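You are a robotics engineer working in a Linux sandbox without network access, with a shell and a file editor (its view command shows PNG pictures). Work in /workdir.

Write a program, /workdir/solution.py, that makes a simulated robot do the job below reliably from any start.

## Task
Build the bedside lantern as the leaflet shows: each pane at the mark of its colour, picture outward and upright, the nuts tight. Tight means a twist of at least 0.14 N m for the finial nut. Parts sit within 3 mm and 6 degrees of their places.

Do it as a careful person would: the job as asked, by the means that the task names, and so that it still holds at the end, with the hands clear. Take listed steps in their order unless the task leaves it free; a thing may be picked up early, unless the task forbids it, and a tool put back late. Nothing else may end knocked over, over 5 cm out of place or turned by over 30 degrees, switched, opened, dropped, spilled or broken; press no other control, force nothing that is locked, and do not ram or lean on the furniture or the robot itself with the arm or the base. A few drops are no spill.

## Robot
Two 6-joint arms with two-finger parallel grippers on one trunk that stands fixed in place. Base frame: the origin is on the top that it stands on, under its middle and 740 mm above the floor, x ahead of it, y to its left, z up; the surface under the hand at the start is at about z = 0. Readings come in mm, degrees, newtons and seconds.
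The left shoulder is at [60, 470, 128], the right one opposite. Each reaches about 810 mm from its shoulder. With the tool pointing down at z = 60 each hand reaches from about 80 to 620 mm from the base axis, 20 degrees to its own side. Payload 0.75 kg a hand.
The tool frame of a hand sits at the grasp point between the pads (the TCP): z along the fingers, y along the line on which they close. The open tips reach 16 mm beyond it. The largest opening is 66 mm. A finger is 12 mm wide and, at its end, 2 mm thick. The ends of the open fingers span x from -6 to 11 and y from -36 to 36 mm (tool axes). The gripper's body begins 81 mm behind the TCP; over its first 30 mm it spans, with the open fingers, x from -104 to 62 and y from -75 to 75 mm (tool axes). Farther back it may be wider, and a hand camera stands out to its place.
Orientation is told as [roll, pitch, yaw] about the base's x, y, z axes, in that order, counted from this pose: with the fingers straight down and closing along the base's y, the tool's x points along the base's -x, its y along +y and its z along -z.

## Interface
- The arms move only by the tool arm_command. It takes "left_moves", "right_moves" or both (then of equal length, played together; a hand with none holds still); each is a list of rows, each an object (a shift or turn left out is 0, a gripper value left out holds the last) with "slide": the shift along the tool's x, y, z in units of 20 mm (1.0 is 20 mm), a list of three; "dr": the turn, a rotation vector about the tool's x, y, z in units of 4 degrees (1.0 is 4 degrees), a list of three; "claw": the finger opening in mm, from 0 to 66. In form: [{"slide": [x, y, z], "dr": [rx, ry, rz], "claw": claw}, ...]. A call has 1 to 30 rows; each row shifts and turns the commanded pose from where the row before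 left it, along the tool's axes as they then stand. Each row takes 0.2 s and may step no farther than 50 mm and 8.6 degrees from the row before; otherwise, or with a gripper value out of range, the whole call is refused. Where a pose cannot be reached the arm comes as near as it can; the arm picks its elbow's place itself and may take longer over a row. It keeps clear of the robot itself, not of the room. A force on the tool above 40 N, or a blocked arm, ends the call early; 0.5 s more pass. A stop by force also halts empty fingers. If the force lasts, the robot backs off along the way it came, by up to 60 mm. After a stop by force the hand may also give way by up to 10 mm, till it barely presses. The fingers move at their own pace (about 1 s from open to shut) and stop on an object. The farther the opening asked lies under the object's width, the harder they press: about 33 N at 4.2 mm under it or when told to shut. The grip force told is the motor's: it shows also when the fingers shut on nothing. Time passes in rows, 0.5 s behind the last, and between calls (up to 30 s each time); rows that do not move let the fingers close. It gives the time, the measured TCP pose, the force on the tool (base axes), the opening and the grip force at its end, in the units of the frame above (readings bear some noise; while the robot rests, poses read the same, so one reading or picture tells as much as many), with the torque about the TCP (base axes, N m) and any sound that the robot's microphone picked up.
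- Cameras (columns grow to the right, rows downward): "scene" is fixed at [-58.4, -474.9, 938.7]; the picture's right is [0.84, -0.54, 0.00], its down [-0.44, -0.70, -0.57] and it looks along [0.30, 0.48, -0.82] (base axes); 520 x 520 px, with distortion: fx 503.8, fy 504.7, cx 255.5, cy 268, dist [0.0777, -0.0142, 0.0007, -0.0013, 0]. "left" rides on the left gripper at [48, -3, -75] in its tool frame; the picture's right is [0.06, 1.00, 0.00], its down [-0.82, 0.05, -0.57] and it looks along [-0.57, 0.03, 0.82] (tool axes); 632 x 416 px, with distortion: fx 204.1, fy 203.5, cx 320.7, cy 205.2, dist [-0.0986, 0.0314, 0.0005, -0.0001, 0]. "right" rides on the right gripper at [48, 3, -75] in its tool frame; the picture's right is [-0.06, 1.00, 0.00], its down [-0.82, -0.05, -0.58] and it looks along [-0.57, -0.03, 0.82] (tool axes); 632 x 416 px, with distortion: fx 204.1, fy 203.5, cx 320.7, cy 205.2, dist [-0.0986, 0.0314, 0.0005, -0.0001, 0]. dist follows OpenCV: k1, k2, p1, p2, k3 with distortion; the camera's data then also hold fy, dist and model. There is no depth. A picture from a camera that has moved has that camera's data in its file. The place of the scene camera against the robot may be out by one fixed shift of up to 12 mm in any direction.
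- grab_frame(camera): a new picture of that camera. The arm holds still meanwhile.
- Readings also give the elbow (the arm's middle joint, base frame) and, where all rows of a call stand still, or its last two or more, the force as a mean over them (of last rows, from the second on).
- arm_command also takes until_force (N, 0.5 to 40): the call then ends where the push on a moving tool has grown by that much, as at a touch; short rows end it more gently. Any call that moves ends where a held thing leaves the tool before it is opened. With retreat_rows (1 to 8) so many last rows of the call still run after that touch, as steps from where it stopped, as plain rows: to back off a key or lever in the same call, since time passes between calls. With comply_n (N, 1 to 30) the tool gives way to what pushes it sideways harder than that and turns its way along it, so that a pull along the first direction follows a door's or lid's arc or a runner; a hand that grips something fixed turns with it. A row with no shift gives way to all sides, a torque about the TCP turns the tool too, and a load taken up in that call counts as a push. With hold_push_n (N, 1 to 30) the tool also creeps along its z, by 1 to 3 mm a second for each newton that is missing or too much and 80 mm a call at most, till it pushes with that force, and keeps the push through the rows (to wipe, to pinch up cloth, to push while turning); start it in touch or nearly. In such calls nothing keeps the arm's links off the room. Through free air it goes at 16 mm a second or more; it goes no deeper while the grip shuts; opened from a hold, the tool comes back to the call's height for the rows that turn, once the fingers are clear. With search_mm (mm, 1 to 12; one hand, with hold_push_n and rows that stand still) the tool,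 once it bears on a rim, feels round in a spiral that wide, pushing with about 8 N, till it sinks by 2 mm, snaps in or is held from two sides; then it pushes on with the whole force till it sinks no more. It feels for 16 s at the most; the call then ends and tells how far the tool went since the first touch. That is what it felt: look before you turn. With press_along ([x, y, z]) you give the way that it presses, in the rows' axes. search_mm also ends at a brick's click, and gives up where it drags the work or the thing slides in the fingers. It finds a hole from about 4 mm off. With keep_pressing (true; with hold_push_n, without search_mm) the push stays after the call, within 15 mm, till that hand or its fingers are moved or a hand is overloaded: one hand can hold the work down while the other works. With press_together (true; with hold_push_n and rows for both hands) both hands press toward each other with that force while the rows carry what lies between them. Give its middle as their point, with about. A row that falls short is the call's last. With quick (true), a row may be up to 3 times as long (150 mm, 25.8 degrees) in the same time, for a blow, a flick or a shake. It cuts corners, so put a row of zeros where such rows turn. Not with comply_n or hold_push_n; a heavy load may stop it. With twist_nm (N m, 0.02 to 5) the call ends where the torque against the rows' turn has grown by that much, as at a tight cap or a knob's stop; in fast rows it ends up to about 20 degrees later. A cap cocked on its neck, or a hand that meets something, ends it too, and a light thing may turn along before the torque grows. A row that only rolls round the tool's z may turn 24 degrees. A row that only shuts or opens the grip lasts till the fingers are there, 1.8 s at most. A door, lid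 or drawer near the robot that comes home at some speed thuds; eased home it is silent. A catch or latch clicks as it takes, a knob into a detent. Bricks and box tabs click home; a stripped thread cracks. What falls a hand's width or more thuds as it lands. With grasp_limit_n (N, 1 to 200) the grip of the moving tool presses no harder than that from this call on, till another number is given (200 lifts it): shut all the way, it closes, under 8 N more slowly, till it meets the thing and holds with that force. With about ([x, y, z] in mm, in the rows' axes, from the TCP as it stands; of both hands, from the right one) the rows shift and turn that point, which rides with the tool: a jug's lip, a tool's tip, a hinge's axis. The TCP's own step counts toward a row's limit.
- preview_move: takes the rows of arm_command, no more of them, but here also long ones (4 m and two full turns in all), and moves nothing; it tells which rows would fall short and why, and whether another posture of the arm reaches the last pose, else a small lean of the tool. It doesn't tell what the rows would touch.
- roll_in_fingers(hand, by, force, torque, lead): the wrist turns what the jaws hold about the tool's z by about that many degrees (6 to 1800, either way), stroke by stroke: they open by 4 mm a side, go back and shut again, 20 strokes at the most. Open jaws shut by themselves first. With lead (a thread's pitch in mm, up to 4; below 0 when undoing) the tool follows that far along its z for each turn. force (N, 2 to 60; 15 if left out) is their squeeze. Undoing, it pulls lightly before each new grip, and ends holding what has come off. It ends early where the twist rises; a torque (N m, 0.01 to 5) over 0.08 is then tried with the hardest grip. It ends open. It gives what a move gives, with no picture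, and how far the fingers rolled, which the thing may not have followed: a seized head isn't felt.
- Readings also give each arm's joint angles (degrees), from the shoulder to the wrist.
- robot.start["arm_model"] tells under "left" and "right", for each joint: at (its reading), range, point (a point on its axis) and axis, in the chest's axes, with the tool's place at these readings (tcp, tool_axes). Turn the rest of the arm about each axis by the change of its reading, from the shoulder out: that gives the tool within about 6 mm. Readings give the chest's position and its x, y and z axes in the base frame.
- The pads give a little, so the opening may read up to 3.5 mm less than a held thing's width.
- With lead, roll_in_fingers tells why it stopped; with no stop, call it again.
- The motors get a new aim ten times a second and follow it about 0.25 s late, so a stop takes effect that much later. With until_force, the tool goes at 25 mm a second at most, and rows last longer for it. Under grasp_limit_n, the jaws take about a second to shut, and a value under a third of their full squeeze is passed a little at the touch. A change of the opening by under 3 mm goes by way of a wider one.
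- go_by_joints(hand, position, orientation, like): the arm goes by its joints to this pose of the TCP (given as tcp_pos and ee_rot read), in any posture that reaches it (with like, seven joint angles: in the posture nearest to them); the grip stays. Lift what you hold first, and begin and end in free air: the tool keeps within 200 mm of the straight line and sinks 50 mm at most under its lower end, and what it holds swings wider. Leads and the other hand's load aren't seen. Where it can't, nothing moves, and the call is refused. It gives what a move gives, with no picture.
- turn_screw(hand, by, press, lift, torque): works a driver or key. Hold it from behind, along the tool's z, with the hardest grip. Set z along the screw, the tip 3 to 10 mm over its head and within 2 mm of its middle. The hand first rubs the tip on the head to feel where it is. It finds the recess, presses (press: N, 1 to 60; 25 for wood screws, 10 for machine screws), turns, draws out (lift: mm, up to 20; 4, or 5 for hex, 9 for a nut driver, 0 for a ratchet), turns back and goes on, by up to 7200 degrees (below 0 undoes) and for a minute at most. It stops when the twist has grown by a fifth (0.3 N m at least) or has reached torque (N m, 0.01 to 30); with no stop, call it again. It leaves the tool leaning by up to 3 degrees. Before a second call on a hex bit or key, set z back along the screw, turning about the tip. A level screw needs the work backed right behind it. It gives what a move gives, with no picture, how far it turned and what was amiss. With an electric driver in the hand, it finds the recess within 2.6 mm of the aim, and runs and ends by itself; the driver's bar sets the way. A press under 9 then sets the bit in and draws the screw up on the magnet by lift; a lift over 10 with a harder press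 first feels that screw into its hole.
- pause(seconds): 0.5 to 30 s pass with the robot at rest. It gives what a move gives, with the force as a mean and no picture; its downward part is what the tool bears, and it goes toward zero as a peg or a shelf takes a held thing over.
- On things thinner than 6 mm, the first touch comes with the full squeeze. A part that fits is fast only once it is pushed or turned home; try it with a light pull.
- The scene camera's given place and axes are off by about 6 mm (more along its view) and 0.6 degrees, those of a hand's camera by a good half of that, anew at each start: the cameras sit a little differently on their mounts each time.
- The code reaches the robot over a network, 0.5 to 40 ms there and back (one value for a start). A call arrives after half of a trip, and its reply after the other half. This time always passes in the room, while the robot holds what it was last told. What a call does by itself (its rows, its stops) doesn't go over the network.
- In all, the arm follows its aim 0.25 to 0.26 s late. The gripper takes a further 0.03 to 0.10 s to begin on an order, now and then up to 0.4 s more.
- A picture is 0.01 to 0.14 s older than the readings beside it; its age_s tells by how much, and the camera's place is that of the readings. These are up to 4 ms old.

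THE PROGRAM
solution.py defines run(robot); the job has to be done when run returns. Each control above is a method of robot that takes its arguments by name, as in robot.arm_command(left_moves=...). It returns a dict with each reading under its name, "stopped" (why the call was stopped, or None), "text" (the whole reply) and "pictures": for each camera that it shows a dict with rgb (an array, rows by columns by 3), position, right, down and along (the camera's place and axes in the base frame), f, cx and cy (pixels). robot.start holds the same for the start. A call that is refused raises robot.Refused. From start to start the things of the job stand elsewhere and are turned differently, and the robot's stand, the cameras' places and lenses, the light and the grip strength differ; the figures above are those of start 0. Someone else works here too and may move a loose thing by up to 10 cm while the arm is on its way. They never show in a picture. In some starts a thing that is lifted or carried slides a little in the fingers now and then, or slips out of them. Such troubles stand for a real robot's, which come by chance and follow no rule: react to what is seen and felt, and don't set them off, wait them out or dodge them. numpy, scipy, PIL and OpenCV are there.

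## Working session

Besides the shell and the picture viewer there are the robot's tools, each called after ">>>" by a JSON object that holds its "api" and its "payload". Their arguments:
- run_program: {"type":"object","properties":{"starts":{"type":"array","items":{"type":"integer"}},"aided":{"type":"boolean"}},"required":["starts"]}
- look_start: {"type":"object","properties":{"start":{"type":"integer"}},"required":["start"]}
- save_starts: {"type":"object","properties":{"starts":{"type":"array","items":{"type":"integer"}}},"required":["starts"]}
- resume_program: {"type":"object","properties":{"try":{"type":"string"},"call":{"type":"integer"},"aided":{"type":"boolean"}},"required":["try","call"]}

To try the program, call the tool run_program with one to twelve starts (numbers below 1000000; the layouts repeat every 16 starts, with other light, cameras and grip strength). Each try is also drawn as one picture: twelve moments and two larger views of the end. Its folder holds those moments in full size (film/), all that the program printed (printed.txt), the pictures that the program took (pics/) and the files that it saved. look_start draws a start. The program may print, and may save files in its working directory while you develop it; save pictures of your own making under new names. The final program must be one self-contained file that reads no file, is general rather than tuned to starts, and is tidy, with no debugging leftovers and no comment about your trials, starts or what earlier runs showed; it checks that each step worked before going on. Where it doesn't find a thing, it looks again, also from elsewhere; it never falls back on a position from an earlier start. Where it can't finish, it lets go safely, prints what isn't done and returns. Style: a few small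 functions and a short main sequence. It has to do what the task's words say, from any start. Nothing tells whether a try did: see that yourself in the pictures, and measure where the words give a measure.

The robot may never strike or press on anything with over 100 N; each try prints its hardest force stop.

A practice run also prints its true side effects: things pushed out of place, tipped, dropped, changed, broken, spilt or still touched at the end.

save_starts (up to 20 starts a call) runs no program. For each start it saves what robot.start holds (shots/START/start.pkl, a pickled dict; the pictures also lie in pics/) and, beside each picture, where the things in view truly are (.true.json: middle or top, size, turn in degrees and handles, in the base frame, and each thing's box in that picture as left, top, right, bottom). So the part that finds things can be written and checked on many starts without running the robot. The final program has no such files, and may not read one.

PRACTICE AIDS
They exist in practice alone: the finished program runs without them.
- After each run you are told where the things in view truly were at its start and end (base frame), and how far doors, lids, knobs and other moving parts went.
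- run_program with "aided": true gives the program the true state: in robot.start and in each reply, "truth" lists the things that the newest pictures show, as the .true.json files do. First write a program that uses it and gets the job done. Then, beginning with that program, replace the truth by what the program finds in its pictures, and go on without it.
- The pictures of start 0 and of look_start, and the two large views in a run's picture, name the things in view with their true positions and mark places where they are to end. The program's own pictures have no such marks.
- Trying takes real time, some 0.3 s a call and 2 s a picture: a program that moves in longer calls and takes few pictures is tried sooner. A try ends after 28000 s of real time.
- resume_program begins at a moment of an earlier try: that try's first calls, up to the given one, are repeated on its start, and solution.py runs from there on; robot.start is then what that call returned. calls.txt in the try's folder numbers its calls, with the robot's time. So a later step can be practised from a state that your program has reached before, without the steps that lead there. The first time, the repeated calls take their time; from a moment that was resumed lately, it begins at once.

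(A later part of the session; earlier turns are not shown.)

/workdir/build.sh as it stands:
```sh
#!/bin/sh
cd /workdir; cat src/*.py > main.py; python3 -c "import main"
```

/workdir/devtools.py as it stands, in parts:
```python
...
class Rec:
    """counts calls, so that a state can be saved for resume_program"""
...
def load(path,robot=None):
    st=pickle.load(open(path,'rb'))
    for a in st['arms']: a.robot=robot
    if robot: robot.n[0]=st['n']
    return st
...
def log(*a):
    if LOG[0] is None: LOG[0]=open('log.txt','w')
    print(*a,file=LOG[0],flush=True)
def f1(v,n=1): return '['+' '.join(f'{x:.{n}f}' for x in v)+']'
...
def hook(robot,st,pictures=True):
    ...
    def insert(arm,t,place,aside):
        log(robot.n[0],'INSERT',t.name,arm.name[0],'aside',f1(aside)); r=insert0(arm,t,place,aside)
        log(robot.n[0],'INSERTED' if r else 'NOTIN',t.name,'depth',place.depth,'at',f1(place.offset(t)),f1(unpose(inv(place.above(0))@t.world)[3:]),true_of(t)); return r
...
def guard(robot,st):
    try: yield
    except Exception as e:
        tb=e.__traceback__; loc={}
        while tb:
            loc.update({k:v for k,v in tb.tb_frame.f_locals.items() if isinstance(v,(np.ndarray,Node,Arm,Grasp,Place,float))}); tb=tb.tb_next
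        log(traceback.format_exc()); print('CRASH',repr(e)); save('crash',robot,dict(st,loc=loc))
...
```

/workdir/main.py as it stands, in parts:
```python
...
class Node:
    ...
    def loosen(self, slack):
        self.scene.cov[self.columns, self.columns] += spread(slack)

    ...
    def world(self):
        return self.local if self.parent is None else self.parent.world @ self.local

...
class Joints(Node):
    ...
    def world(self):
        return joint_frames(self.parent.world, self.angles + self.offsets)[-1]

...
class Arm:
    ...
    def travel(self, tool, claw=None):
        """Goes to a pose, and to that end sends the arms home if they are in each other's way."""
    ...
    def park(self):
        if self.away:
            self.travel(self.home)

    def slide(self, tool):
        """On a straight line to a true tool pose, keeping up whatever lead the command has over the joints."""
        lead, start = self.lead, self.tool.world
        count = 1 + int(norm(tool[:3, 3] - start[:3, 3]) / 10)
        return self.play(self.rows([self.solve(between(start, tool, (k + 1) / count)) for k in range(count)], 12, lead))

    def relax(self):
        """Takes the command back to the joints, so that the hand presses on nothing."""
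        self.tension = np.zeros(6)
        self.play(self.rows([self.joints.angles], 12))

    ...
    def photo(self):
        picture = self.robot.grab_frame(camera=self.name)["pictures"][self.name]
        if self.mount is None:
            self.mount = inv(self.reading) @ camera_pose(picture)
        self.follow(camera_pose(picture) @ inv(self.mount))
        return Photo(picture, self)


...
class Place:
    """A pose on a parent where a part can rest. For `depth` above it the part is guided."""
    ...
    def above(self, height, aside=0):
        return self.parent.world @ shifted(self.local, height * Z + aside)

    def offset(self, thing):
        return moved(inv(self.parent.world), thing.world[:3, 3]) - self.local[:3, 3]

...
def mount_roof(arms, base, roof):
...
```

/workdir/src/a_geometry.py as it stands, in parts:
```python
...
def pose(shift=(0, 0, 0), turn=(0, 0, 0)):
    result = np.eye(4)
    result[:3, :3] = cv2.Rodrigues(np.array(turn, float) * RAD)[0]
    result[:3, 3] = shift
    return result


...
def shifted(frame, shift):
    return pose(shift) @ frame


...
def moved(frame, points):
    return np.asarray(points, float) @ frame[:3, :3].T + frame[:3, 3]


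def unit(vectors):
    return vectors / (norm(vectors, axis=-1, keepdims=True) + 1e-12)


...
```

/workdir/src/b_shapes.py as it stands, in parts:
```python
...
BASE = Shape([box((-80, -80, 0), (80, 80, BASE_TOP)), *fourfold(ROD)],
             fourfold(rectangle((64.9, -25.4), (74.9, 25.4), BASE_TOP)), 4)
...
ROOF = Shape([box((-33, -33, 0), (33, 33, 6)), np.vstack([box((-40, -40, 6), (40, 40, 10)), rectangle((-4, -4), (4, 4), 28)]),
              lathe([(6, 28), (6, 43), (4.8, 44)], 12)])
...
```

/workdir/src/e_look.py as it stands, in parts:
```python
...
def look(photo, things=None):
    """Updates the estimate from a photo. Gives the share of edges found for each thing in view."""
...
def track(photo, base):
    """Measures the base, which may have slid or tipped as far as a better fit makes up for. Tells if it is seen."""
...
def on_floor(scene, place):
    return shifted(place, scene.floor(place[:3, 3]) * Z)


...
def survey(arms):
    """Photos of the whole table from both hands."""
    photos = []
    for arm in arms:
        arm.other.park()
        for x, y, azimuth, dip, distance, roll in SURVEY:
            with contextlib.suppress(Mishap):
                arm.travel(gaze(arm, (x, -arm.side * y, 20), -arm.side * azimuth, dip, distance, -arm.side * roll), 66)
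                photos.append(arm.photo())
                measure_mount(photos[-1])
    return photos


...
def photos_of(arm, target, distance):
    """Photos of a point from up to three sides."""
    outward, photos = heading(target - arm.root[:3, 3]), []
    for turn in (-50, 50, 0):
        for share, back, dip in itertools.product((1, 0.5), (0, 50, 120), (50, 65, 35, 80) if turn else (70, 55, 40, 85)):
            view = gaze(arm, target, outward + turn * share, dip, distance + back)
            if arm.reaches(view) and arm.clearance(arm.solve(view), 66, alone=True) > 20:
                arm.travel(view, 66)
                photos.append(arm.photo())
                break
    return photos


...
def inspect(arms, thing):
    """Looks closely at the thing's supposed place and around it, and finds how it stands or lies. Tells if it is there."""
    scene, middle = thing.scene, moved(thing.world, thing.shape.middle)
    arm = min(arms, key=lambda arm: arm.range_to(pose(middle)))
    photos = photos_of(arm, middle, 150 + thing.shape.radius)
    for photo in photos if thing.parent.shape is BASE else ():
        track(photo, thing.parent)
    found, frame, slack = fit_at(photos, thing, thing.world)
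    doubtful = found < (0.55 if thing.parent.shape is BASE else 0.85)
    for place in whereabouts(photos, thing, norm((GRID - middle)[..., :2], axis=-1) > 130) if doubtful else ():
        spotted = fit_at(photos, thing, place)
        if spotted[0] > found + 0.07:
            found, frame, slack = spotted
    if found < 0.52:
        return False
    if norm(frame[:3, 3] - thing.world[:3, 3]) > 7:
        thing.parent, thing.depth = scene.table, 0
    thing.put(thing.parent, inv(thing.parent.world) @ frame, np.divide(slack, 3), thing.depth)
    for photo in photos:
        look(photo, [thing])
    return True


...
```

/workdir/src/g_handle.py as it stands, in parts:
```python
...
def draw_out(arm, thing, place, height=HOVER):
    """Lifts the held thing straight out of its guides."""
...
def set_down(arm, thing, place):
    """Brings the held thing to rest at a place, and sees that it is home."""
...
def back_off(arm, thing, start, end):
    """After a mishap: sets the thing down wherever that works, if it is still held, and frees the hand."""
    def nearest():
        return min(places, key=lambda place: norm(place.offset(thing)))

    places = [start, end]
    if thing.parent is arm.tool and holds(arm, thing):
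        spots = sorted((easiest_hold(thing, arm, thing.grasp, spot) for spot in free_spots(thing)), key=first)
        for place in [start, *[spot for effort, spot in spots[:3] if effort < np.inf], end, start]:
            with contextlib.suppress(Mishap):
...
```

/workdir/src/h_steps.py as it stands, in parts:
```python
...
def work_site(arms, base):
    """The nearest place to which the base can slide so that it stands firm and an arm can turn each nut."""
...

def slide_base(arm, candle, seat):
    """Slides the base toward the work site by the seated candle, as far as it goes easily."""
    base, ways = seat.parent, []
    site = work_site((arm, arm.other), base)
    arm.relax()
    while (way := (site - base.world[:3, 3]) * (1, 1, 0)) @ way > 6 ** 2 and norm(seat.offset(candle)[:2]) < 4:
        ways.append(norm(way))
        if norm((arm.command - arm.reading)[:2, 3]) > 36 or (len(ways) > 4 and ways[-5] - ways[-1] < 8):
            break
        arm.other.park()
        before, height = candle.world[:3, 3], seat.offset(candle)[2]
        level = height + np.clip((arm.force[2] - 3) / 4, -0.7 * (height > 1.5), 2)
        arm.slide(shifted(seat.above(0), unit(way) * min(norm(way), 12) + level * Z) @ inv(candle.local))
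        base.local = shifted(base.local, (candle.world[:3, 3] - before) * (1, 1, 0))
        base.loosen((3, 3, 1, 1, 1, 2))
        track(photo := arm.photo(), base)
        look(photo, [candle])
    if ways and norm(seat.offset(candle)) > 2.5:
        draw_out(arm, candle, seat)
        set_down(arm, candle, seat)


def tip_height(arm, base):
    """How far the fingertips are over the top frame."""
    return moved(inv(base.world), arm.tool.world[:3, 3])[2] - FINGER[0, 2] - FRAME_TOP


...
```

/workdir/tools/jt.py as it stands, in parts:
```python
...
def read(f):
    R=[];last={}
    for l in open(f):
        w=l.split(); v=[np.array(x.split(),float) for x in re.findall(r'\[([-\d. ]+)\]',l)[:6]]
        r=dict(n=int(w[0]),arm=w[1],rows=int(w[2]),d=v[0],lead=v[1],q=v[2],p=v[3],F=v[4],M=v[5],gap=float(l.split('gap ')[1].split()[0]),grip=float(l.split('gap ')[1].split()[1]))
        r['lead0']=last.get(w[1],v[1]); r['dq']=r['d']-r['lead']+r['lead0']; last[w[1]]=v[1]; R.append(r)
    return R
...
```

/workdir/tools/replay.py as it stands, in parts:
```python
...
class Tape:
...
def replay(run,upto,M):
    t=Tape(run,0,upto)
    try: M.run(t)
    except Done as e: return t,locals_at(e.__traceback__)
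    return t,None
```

```bash
cd /workdir; export OMP_NUM_THREADS=1; python3 - <<'EOF'
def sub(path, old, new):
    s=open(path).read(); assert s.count(old)==1,(path,old,s.count(old)); open(path,'w').write(s.replace(old,new))
s=open('src/h_steps.py').read()
a=s.index('def slide_base'); b=s.index('def tip_height')
s=s[:a]+'''def drag(arm, candle, seat, site):
    """Moves the seated candle toward a site, and the base with it, as far as that goes easily. Tells if it has moved."""
    base, ways, seated = seat.parent, [], seat.offset(candle)[2]
    arm.relax()
    while (way := (site - base.world[:3, 3]) * (1, 1, 0)) @ way > 6 ** 2 and norm(seat.offset(candle)[:2]) < 4:
        ways.append(norm(way))
        if norm((arm.command - arm.reading)[:2, 3]) > 36 or (len(ways) > 5 and ways[-6] - ways[-1] < 8):
            break
        arm.other.park()
        before, height = candle.world[:3, 3], seat.offset(candle)[2]
        step = 12 if len(ways) > 2 else 8
        level = height + np.clip((arm.force[2] - 3) / 4, -0.7 * (height > 1.5), 2)
        if height > seated + 1.5 and arm.force[2] < 8:  # the pull is drawing the candle up out of its socket
            step, level = 3, seated
        arm.slide(shifted(seat.above(0), unit(way) * min(norm(way), step) + level * Z) @ inv(candle.local))
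        base.local = shifted(base.local, (candle.world[:3, 3] - before) * (1, 1, 0))
        base.loosen((3, 3, 1, 1, 1, 2))
        track(photo := arm.photo(), base)
        look(photo, [candle])
    return bool(ways)


def slide_base(arm, candle, seat):
    """Slides the base toward the work site by the candle, which is seated anew whenever it has come out."""
    site = work_site((arm, arm.other), seat.parent)
    for _ in range(4):
        if not drag(arm, candle, seat, site) or norm(seat.offset(candle)) < 2.5:
            return
        draw_out(arm, candle, seat)
        set_down(arm, candle, seat)


'''+s[b:]
open('src/h_steps.py','w').write(s)
sub('src/g_handle.py','''    def nearest():
        return min(places, key=lambda place: norm(place.offset(thing)))

    places = [start, end]
''','''    def nearest():
        below = Place(thing.scene.table, on_floor(thing.scene, pose(thing.world[:3, 3] * (1, 1, 0))))
        near = [place for place in places if norm(place.offset(thing)[:2]) < 100]
        return min(near, key=lambda place: norm(place.offset(thing)), default=below)

    places = [start, end]
''')
sub('src/e_look.py','''    if found < 0.52:
        return False
''','''    if found < (0.65 if thing.shape is ROOF else 0.52):  # the top frame's opening looks much like the roof
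        return False
''')
sub('src/e_look.py','''    doubtful = found < (0.55 if thing.parent.shape is BASE else 0.85)
''','''    doubtful = photos and found < (0.55 if thing.parent.shape is BASE else 0.85)
''')
sub('src/e_look.py','''                arm.travel(view, 66)
                photos.append(arm.photo())
                break
''','''                with contextlib.suppress(Mishap):
                    arm.travel(view, 66)
                    photos.append(arm.photo())
                    break
''')
EOF
./build.sh; cat src/a_geometry.py; sed -n 1,80p src/b_shapes.py; head -c 600 runs/052_start154/calls.txt
```

```text
"""Builds the bedside lantern: candle, posts, panes, top frame, nuts and roof on the base.

The hand cameras find the parts by colour and then follow them by their edges. One Kalman filter holds
the poses of all parts and the errors of both arms, so each picture also calibrates the arm that took it.
Lengths are in mm and angles in degrees; a pose is a 4 x 4 matrix.
"""
import contextlib
import functools
import itertools
import math
import operator

import cv2
import numpy as np
from numpy.linalg import inv, norm
from scipy.spatial import ConvexHull
from scipy.spatial.transform import Rotation

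RAD = math.pi / 180
X, Y, Z = np.eye(3)
first = operator.itemgetter(0)


class Failure(Exception):
    """The job cannot be finished."""


class Mishap(Failure):
    """A step went wrong, but may be tried again."""


# ---------------------------------------------------------------- geometry

def pose(shift=(0, 0, 0), turn=(0, 0, 0)):
    result = np.eye(4)
    result[:3, :3] = cv2.Rodrigues(np.array(turn, float) * RAD)[0]
    result[:3, 3] = shift
    return result


def unpose(frame):
    """Shift and rotation vector of a pose, as six numbers."""
    return np.r_[frame[:3, 3], Rotation.from_matrix(frame[:3, :3]).as_rotvec(degrees=True)]


def nudged(frame, step):
    return frame @ pose(step[:3], step[3:])


def shifted(frame, shift):
    return pose(shift) @ frame


def between(start, end, share):
    return nudged(start, share * unpose(inv(start) @ end))


def moved(frame, points):
    return np.asarray(points, float) @ frame[:3, :3].T + frame[:3, 3]


def unit(vectors):
    return vectors / (norm(vectors, axis=-1, keepdims=True) + 1e-12)


def heading(vector):
    return math.degrees(math.atan2(vector[1], vector[0]))


def tilt(frame):
    return math.degrees(math.acos(np.clip(frame[2, 2], -1, 1)))


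def adjoint(frame):
    """Turns a small step in the frame's own axes into a twist in its parent's axes."""
    axes = frame[:3, :3]
    return np.block([[axes, np.cross(frame[:3, 3], axes.T).T * RAD], [np.zeros((3, 3)), axes]])


def spread(slack):
    return np.diag(np.square(slack))


def pointing(place, yaw, lean=0, bank=0):
    """Tool pose with the fingers down, leaning forward along the yaw and banked to the side."""
    return pose(place, yaw * Z) @ pose(turn=(180 - lean) * Y) @ pose(turn=bank * X)


# ---------------------------------------------------------------- kinematics

UPPER_ARM, FOREARM, HAND = 305.94, 300.0, 199.7
LINKS = ((0, Z), (0, Y), (UPPER_ARM, Y), (0, Z), (FOREARM, Y), (0, Z))
LOWEST = np.array([-170, -85, 16, -150, 18, -168])
HIGHEST = np.array([170, 76, 158, 150, 121, 168])


def joint_frames(root, angles):
    """The frames of the six joints, and last that of the tool."""
    frames = []
    for (length, axis), angle in zip(LINKS, angles):
        root = root @ pose(length * Z, angle * axis)
        frames.append(root)
    return frames + [root @ pose(HAND * Z)]


def joint_angles(root, tool, least_bend=0):
    """Inverse kinematics, elbow up. Out of reach, the elbow comes out with the least bend."""
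    tool = inv(root) @ tool
    wrist = tool[:3, 3] - HAND * tool[:3, 2]
    cosine = (wrist @ wrist - UPPER_ARM ** 2 - FOREARM ** 2) / (2 * UPPER_ARM * FOREARM)
    elbow = math.acos(np.clip(cosine, -1, math.cos(least_bend * RAD)))
    shoulder = (math.atan2(norm(wrist[:2]), wrist[2])
                - math.atan2(FOREARM * math.sin(elbow), UPPER_ARM + FOREARM * math.cos(elbow)))
    rest = inv(pose(turn=heading(wrist) * Z) @ pose(turn=(shoulder + elbow) / RAD * Y)) @ tool
    return np.array([heading(wrist), shoulder / RAD, elbow / RAD,
                     heading(rest[:2, 2]), tilt(rest), heading(rest[2, :2] * (-1, 1))])


# ---------------------------------------------------------------- shapes

def box(low, high):
    return np.array(list(itertools.product(*zip(low, high))), float)


def circle(radius, height, corners=24, centre=(0, 0)):
    angles = (np.arange(corners) + 0.5) * 2 * math.pi / corners
    return np.c_[centre[0] + radius * np.cos(angles), centre[1] + radius * np.sin(angles), np.full(corners, height)]


def lathe(profile, corners=24, centre=(0, 0)):
    return np.vstack([circle(radius, height, corners, centre) for radius, height in profile])


def rectangle(low, high, height):
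    return box((*low, height), (*high, height))[[0, 2, 6, 4]]


def fourfold(*parts):
    return [moved(pose(turn=90 * k * Z), part) for k in range(4) for part in parts]


class Shape:
    """Convex solids and loops drawn on their top faces, with sample points along all edges."""

    def __init__(self, solids, loops=(), spacing=3.0):
        self.solids, self.planes, edges = solids, [], []
        for corners in solids:
            hull = ConvexHull(corners)
            self.planes.append(np.unique(hull.equations.round(5), axis=0))
            for i, neighbours in enumerate(hull.neighbors):
                for j in neighbours[neighbours > i]:
                    faces = hull.equations[[i, j], :3]
                    if faces[0] @ faces[1] < 0.9999:
                        edges.append((*corners[np.intersect1d(hull.simplices[i], hull.simplices[j])], *faces))
        edges += [(a, b, Z, Z) for loop in loops for a, b in zip(loop, np.roll(loop, 1, axis=0))]
        rows = []
        for a, b, one, other in edges:
            count = math.ceil(norm(b - a) / spacing)
            rows += [(a + (b - a) * (k + 0.5) / count, (b - a) / count, one, other) for k in range(count)]
        self.samples = np.array(rows)
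        bend = (self.samples[:, 2] * self.samples[:, 3]).sum(1)
        self.sharp = (bend < 0.75) | (bend > 0.9999)
        corners = np.vstack(solids)
        self.middle = (corners.min(0) + corners.max(0)) / 2
        self.radius = norm(corners - self.middle, axis=1).max()
        points = np.vstack([corners, self.samples[:, 0]])
        self.points = points[np.unique((points / 5).round(), axis=0, return_index=True)[1]]

    def edges(self, eye):
        """Points and steps along the outline and the sharp edges that face an eye."""
        front = ((eye - self.samples[:, :1]) * self.samples[:, 2:]).sum(2) > 0
        return self.samples[(front[:, 0] != front[:, 1]) | (front[:, 0] & self.sharp), :2]

    def hides(self, points, eye):
        hidden, rays = np.zeros(len(points), bool), unit(points - eye)
        if not np.any(norm(np.cross(self.middle - eye, rays), axis=1) < self.radius):
            return hidden
        for planes in self.planes:
            near = points @ planes[:, :3].T + planes[:, 3] + 0.2
            rate = planes[:, :3] @ eye + planes[:, 3] + 0.2 - near + 1e-9
            crossing = -near / rate
            hidden |= np.where(rate < 0, crossing, 0).max(1).clip(0) < np.where(rate > 0, crossing, 1).min(1).clip(None, 1)
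        return hidden

    def distances(self, points):
        return np.min([(points @ planes[:, :3].T + planes[:, 3]).max(-1) for planes in self.planes], axis=0)


def gap_between(one, here, other, there):
    """A lower bound for the distance between two placed shapes; below zero where they overlap."""
    apart = norm(moved(here, one.middle) - moved(there, other.middle)) - one.radius - other.radius
    if apart > 50:
        return apart
    relative = inv(there) @ here
    return min(other.distances(moved(relative, one.points)).min(), one.distances(moved(inv(relative), other.points)).min())


def gap_among(these, those):
1 0.8 s arm_command
2 1.5 s arm_command
3 2.2 s go_by_joints
4 5.0 s arm_command
5 5.7 s go_by_joints
6 8.7 s arm_command
7 8.7 s grab_frame
8 10.9 s arm_command
9 10.9 s grab_frame
10 13.9 s arm_command
11 13.9 s grab_frame
12 16.9 s arm_command
13 16.9 s grab_frame
14 20.3 s arm_command
15 20.3 s grab_frame
16 22.3 s arm_command
17 22.3 s grab_frame
18 25.2 s arm_command
19 25.3 s grab_frame
20 27.2 s arm_command
21 27.2 s grab_frame
22 30.0 s arm_command
23 30.0 s grab_frame
24 32.0 s arm_command
25 32.0 s grab_frame
26 34.2 s arm_command
27 34.2 s grab_frame
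28 35.9 s arm_command
29 38.3 s
```

```bash
cd /workdir; cat src/c_vision.py
```

```text
# ---------------------------------------------------------------- pictures

def camera_pose(picture):
    result = pose(picture["position"])
    result[:3, :3] = Rotation.from_matrix(np.c_[picture["right"], picture["down"], picture["along"]]).as_matrix()
    return result


class Photo:
    """A picture from a hand's camera, with the arm's reading and the part that its own fingers leave free."""

    def __init__(self, picture, arm):
        self.arm, self.reading, self.gap, self.rgb = arm, arm.reading, arm.gap, picture["rgb"]
        self.angles, self.other_arm = arm.joints.angles, arm.other.body(arm.other.joints.angles, arm.other.gap)
        self.focal = np.array([picture["f"], picture["fy"]])
        self.centre = np.array([picture["cx"], picture["cy"]])
        self.dist = np.array(picture["dist"], float)

    def free(self):
        height, width = self.rgb.shape[:2]
        free = np.pad(np.ones((height - 64, width - 8), np.uint8), ((4, 60), (4, 4)))
        for finger, border in zip(fingers(self.gap), (width, 0)):
            a, b, c, d = self.pixels(moved(inv(self.arm.camera.local), finger))
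            outline = np.int32([[b, a, c, c - (0, 14), (border, c[1] - 22), (border, height), (d[0], height), d]])
            cv2.polylines(cv2.fillPoly(free, outline, 0), outline, True, 0, 7)
        return free

    @functools.lru_cache(4)
    def smoothed(self):
        return cv2.GaussianBlur(np.sqrt(self.rgb.astype(np.float32) + 8) / 5, (0, 0), 0.6)

    @property
    def eye(self):
        return self.arm.tool_at(self.angles) @ self.arm.camera.local

    @contextlib.contextmanager
    def recalled(self):
        """For the while, sets the arm's estimate to where this photo was taken."""
        present = self.arm.reading
        self.arm.follow(self.reading)
        yield
        self.arm.follow(present)

    def pixels(self, points):
        """Where points, given in the camera's axes, lie in the picture."""
        x, y = np.moveaxis(np.clip(points[..., :2] / np.maximum(points[..., 2:], 1e-3), -3, 3), -1, 0)
        k1, k2, p1, p2 = self.dist[:4]
        square = x * x + y * y
        gain = 1 + k1 * square + k2 * square ** 2 + 2 * (p1 * y + p2 * x)
        return np.stack([x * gain + p2 * square, y * gain + p1 * square], -1) * self.focal + self.centre

    def shows(self, points):
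        column, row = np.moveaxis(self.pixels(points).round().astype(int), -1, 0)
        height, width = self.free.shape
        return (self.free[row.clip(0, height - 1), column.clip(0, width - 1)] > 0) & (points[..., 2] > 20)

    def project(self, frame, edges):
        """Pixels and normals of edge samples, their lengths in pixels, and how a step of the frame moves them."""
        points = moved(frame, edges[:, 0])
        pixels = self.pixels(points)
        slope = (self.pixels(points[:, None] + 0.01 * frame[:3, :3].T) - pixels[:, None]) * 100
        along = np.einsum("nk,nkj->nj", edges[:, 1], slope)
        normals = unit(along)[:, ::-1] * (-1, 1)
        across = np.einsum("nkj,nj->nk", slope, normals)
        return pixels, normals, norm(along, axis=1), np.c_[across, np.cross(edges[:, 0], across) * RAD]

    def contrast(self, pixels, normals, reach):
        """Edge strength across each sample, in steps of half a pixel from -reach to reach."""
        offsets = np.arange(-reach - 0.5, reach + 0.6, 0.5)[:, None]
        values = 0
        for side in (-1.2, 0, 1.2):
            where = np.float32((pixels + side * normals[:, ::-1] * (1, -1))[:, None] + offsets * normals[:, None])
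            values += cv2.remap(self.smoothed(), where, None, cv2.INTER_CUBIC, borderMode=cv2.BORDER_REPLICATE) / 3
        return norm(values[:, 2:] - values[:, :-2], axis=-1)


def nearest_edges(strength, reach):
    """Offset in pixels and trust of the best edge in each contrast profile."""
    inner, offsets = strength[:, 1:-1], np.arange(-reach + 0.5, reach, 0.5)
    peaks = (inner >= strength[:, :-2]) & (inner > strength[:, 2:])
    best = (peaks * np.sqrt(inner) * np.exp(-(offsets / reach) ** 2)).argmax(1)
    rows = np.arange(len(best))
    a, b, c = (strength[rows, best + k] for k in range(3))
    trust = peaks[rows, best] * np.clip(b / 0.09 - 0.3, 0, 1)
    return offsets[best] + np.clip(0.25 * (a - c) / np.minimum(a - 2 * b + c, -1e-6), -0.5, 0.5), trust


def coarse_step(views, cov):
    """Random search, within the uncertainty, for the step that lays the edges best on those in the photos."""
    projected = [photo.project(frame, edges[::1 + len(edges) * len(views) // 250]) for photo, frame, edges in views]
    _, _, lengths, slopes = map(np.concatenate, zip(*projected))
    slopes = slopes @ np.linalg.cholesky(cov)
    spread = np.percentile(norm(slopes, axis=1), 70)
    if spread < 0.7:
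        return np.zeros(6)
    reach = int(min(4 * spread + 3, 60))
    strength = np.vstack([view[0].contrast(pixels, normals, reach) for view, (pixels, normals, _, _) in zip(views, projected)])
    strength = strength / (strength + 0.12)
    strength = (strength - cv2.blur(strength, (25, 1))) * np.float32(lengths.clip(0, 3) / lengths.clip(0, 3).sum())[:, None]
    random, best, size = np.random.default_rng(0), np.zeros((1, 6)), 1.2
    while size * spread > 0.25:
        steps = np.vstack([best, best[random.integers(len(best), size=1200)] + size * random.normal(size=(1200, 6))])
        smooth = cv2.GaussianBlur(strength, (25, 1), min(4, 0.5 * size * spread))
        columns = (2 * (steps @ slopes.T + reach) + 0.5).astype(int).clip(0, 4 * reach)
        score = smooth[np.arange(len(slopes)), columns].sum(1) - 0.002 * (steps ** 2).sum(1)
        best, size = steps[np.argsort(-score)[:20]], size * 0.5
    return np.linalg.cholesky(cov) @ best[0]


def fit_edges(photo, frame, edges, cov):
    """The step of the frame that fits the picture, its covariance, and the share of edges that are found."""
    step = coarse_step([(photo, frame, edges)], cov)
    for reach in (3, 2, 2):
        pixels, normals, lengths, slopes = photo.project(nudged(frame, step), edges)
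        offsets, trust = nearest_edges(photo.contrast(pixels, normals, reach), reach)
        wanted, lengths = offsets + slopes @ step, lengths.clip(0, 4) / 4
        for scale in (reach / 2, 0.7, 0.5):
            weights = trust * lengths / (1 + ((slopes @ step - wanted) / scale) ** 2) ** 2 / 0.5 ** 2
            left = inv(inv(cov) + slopes.T @ (slopes * weights[:, None]))
            step = left @ slopes.T @ (weights * wanted)
    return step, left, (trust * lengths)[abs(slopes @ step - wanted) < 0.8].sum() / lengths.sum()


# ---------------------------------------------------------------- the estimate

class Node:
    """A frame that rides on a parent; its small error is six numbers of the filter's state."""

    def __init__(self, scene, parent=None, local=np.eye(4), slack=np.zeros(6), shape=None, name=""):
        self.scene, self.shape, self.name, self.grasp, self.screwed = scene, shape, name, None, 0
        self.columns = slice(len(scene.cov), len(scene.cov) + 6)
        scene.cov = np.pad(scene.cov, (0, 6))
        scene.nodes.append(self)
        self.put(parent, local, slack)

    def put(self, parent, local, slack, depth=0):
        """Moves the frame to a new parent, on which it is guided for `depth` upward."""
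        self.parent, self.local, self.depth = parent, local, depth
        self.scene.cov[self.columns] = self.scene.cov[:, self.columns] = 0
        self.loosen(slack)

    def loosen(self, slack):
        self.scene.cov[self.columns, self.columns] += spread(slack)

    def correct(self, step):
        self.local = nudged(self.local, step)

    @property
    def world(self):
        return self.local if self.parent is None else self.parent.world @ self.local

    def own_twists(self):
        return adjoint(self.world)

    def twists(self):
        """How each number of the state moves this frame."""
        twists = np.zeros((6, len(self.scene.cov))) if self.parent is None else self.parent.twists()
        twists[:, self.columns] = self.own_twists()
        return twists


class Joints(Node):
    """The joints of an arm, whose true angles lie off the readings by constant amounts."""
    angles = offsets = np.zeros(6)

    def correct(self, step):
        self.offsets = self.offsets + step

    @property
    def world(self):
        return joint_frames(self.parent.world, self.angles + self.offsets)[-1]

    def own_twists(self):
        frames = joint_frames(self.parent.world, self.angles + self.offsets)
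        return np.array([adjoint(frame)[:, 3:] @ axis for frame, (_, axis) in zip(frames, LINKS)]).T


class Scene:
    """All frames, and the covariance of their errors."""

    def __init__(self):
        self.cov, self.nodes = np.zeros((0, 0)), []
        self.fixtures = [(TABLE, pose()), (MAST, pose())]
        self.table, self.board = Node(self), pose()

    def floor(self, point, margin=0):
        """The height of the board or the table under a point."""
        return BOARD_TOP * bool(np.all(abs(moved(inv(self.board), point)[:2]) < BOARD_SIZE / 2 + margin))

    @property
    def things(self):
        return [node for node in self.nodes if node.shape is not None]

    def clearance(self, body, ignored=()):
        """The distance between some placed shapes and all else but the arms."""
        return gap_among(body, [(thing.shape, thing.world) for thing in self.things if thing not in ignored] + self.fixtures)

    def visible_edges(self, photo, thing, frame):
        """The edges that the photo would show of a thing at this pose, with those of all parts mounted on it."""
        eye, seen = photo.eye, []
        parts = [part for part in self.things if thing in (part, part.parent)]
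        placed = [(part.shape, frame @ inv(thing.world) @ part.world) for part in parts]
        for shape, place in placed:
            edges = shape.edges(moved(inv(place), eye[:3, 3]))
            seen.append(np.stack([moved(place, edges[:, 0]), edges[:, 1] @ place[:3, :3].T], 1))
        edges = np.vstack(seen)
        edges = edges[photo.shows(moved(inv(eye), edges[:, 0]))]
        placed += [(other.shape, other.world) for other in self.things if other not in parts]
        for shape, place in placed + photo.other_arm:
            edges = edges[~shape.hides(moved(inv(place), edges[:, 0]), moved(inv(place), eye[:3, 3]))]
        return np.stack([moved(inv(frame), edges[:, 0]), edges[:, 1] @ frame[:3, :3]], 1)

    def relation(self, camera, thing):
        """How the state moves a thing against a camera, and the covariance of that."""
        effect = inv(adjoint(thing.world)) @ (thing.twists() - camera.twists())
        return effect, effect @ self.cov @ effect.T + spread([0.12, 0.12, 0.12, 0.06, 0.06, 0.06])

    def update(self, camera, thing, step, left):
        """Takes in that the thing, seen from the camera, lies this step away, with this covariance left."""
        effect, cov = self.relation(camera, thing)
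        gain = self.cov @ effect.T @ inv(cov)
        self.cov = self.cov - gain @ (cov - left) @ gain.T
        self.cov = (self.cov + self.cov.T) / 2
        for node in self.nodes:
            node.correct(gain[node.columns] @ step)

    def hint(self, photo, thing, frame, slack):
        """Takes in a rough sighting of the thing."""
        camera, weights = photo.arm.camera, 1 / np.square(slack)
        with photo.recalled():
            left = inv(inv(self.relation(camera, thing)[1]) + np.diag(weights))
            self.update(camera, thing, left @ (weights * unpose(inv(thing.world) @ frame)), left)

    def measure(self, photo, thing, edges=None, needed=0.4):
        """Fits a thing to a photo and, if enough of its edges are found, updates all. None if it is not in view."""
        camera = photo.arm.camera
        edges = self.visible_edges(photo, thing, thing.world) if edges is None else edges
        if len(edges) < 12:
            return None
        step, left, found = fit_edges(photo, inv(camera.world) @ thing.world, edges, self.relation(camera, thing)[1])
        if found >= needed:
            self.update(camera, thing, step, left)
        return found
```

```bash
cd /workdir; export OMP_NUM_THREADS=1; cat >> devtools.py <<'EOF'

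def candle_only(robot):
    M.STEPS={'candle':M.mount_candle}; d0=M.drag
    def drag(arm,c,seat,site):
        n=robot_n[0].n[0]; r=d0(arm,c,seat,site); log(robot_n[0].n[0],'DRAG',r,'from',n,'left',f1((site-seat.parent.world[:3,3])[:2],0),'off',f1(seat.offset(c))); return r
    M.drag=drag; robot_n=[Rec(robot)]; st={}; hook(robot_n[0],st,False)
    with guard(robot_n[0],st): M.run(robot_n[0])
EOF
cat > solution.py <<'EOF'
import sys; sys.path.insert(0,"/workdir")
from devtools import candle_only as run
EOF
cat > /tmp/lost.py <<'EOF'
import sys; sys.path[:0]=['/workdir','/workdir/tools']
from devtools import *
import replay
run='052_start161'
t=replay.Tape(run,0,1644,False); st=load(f'runs/{run}/s14.pkl',t); arms=st['arms']; base=st['base']; roof=st['parts'][5]
try: M.mount_roof(arms,base,roof)
except replay.Done: print('done',roof.parent is arms[0].scene.table,roof.world[:3,3])
EOF
python3 /tmp/lost.py; timeout 100 python3 tools/dry.py 10 | cut -c1-500
```

```text
Trying again: the left arm was stopped on its way.
done True [103.99 170.43  -1.17]
10 cand:r-0/45 site[261 3][-120 16] post:l-20/21>[193 -32 27] post:r-10/6 post:l-20/17 post:l-20/14 post:l-0/9 blue:l-10/5>[210 21 31] blue:r-10/50 red:l+20/89 gree:l-10/5 yell:l-10/26 fram:r-0/0 nut:r-20/0>[207 22 156](5s) nut:l-0/61 nut:r-0/27 nut:r-0/26 nut:r-20/0>[207 22 156](5s) nut:l-0/28 roof:r-15/14 NOWAYlphotos_of[265 178 270][290 52 291]40/-45 | The lantern is built.  949 calls 1313s cpu 41s
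```

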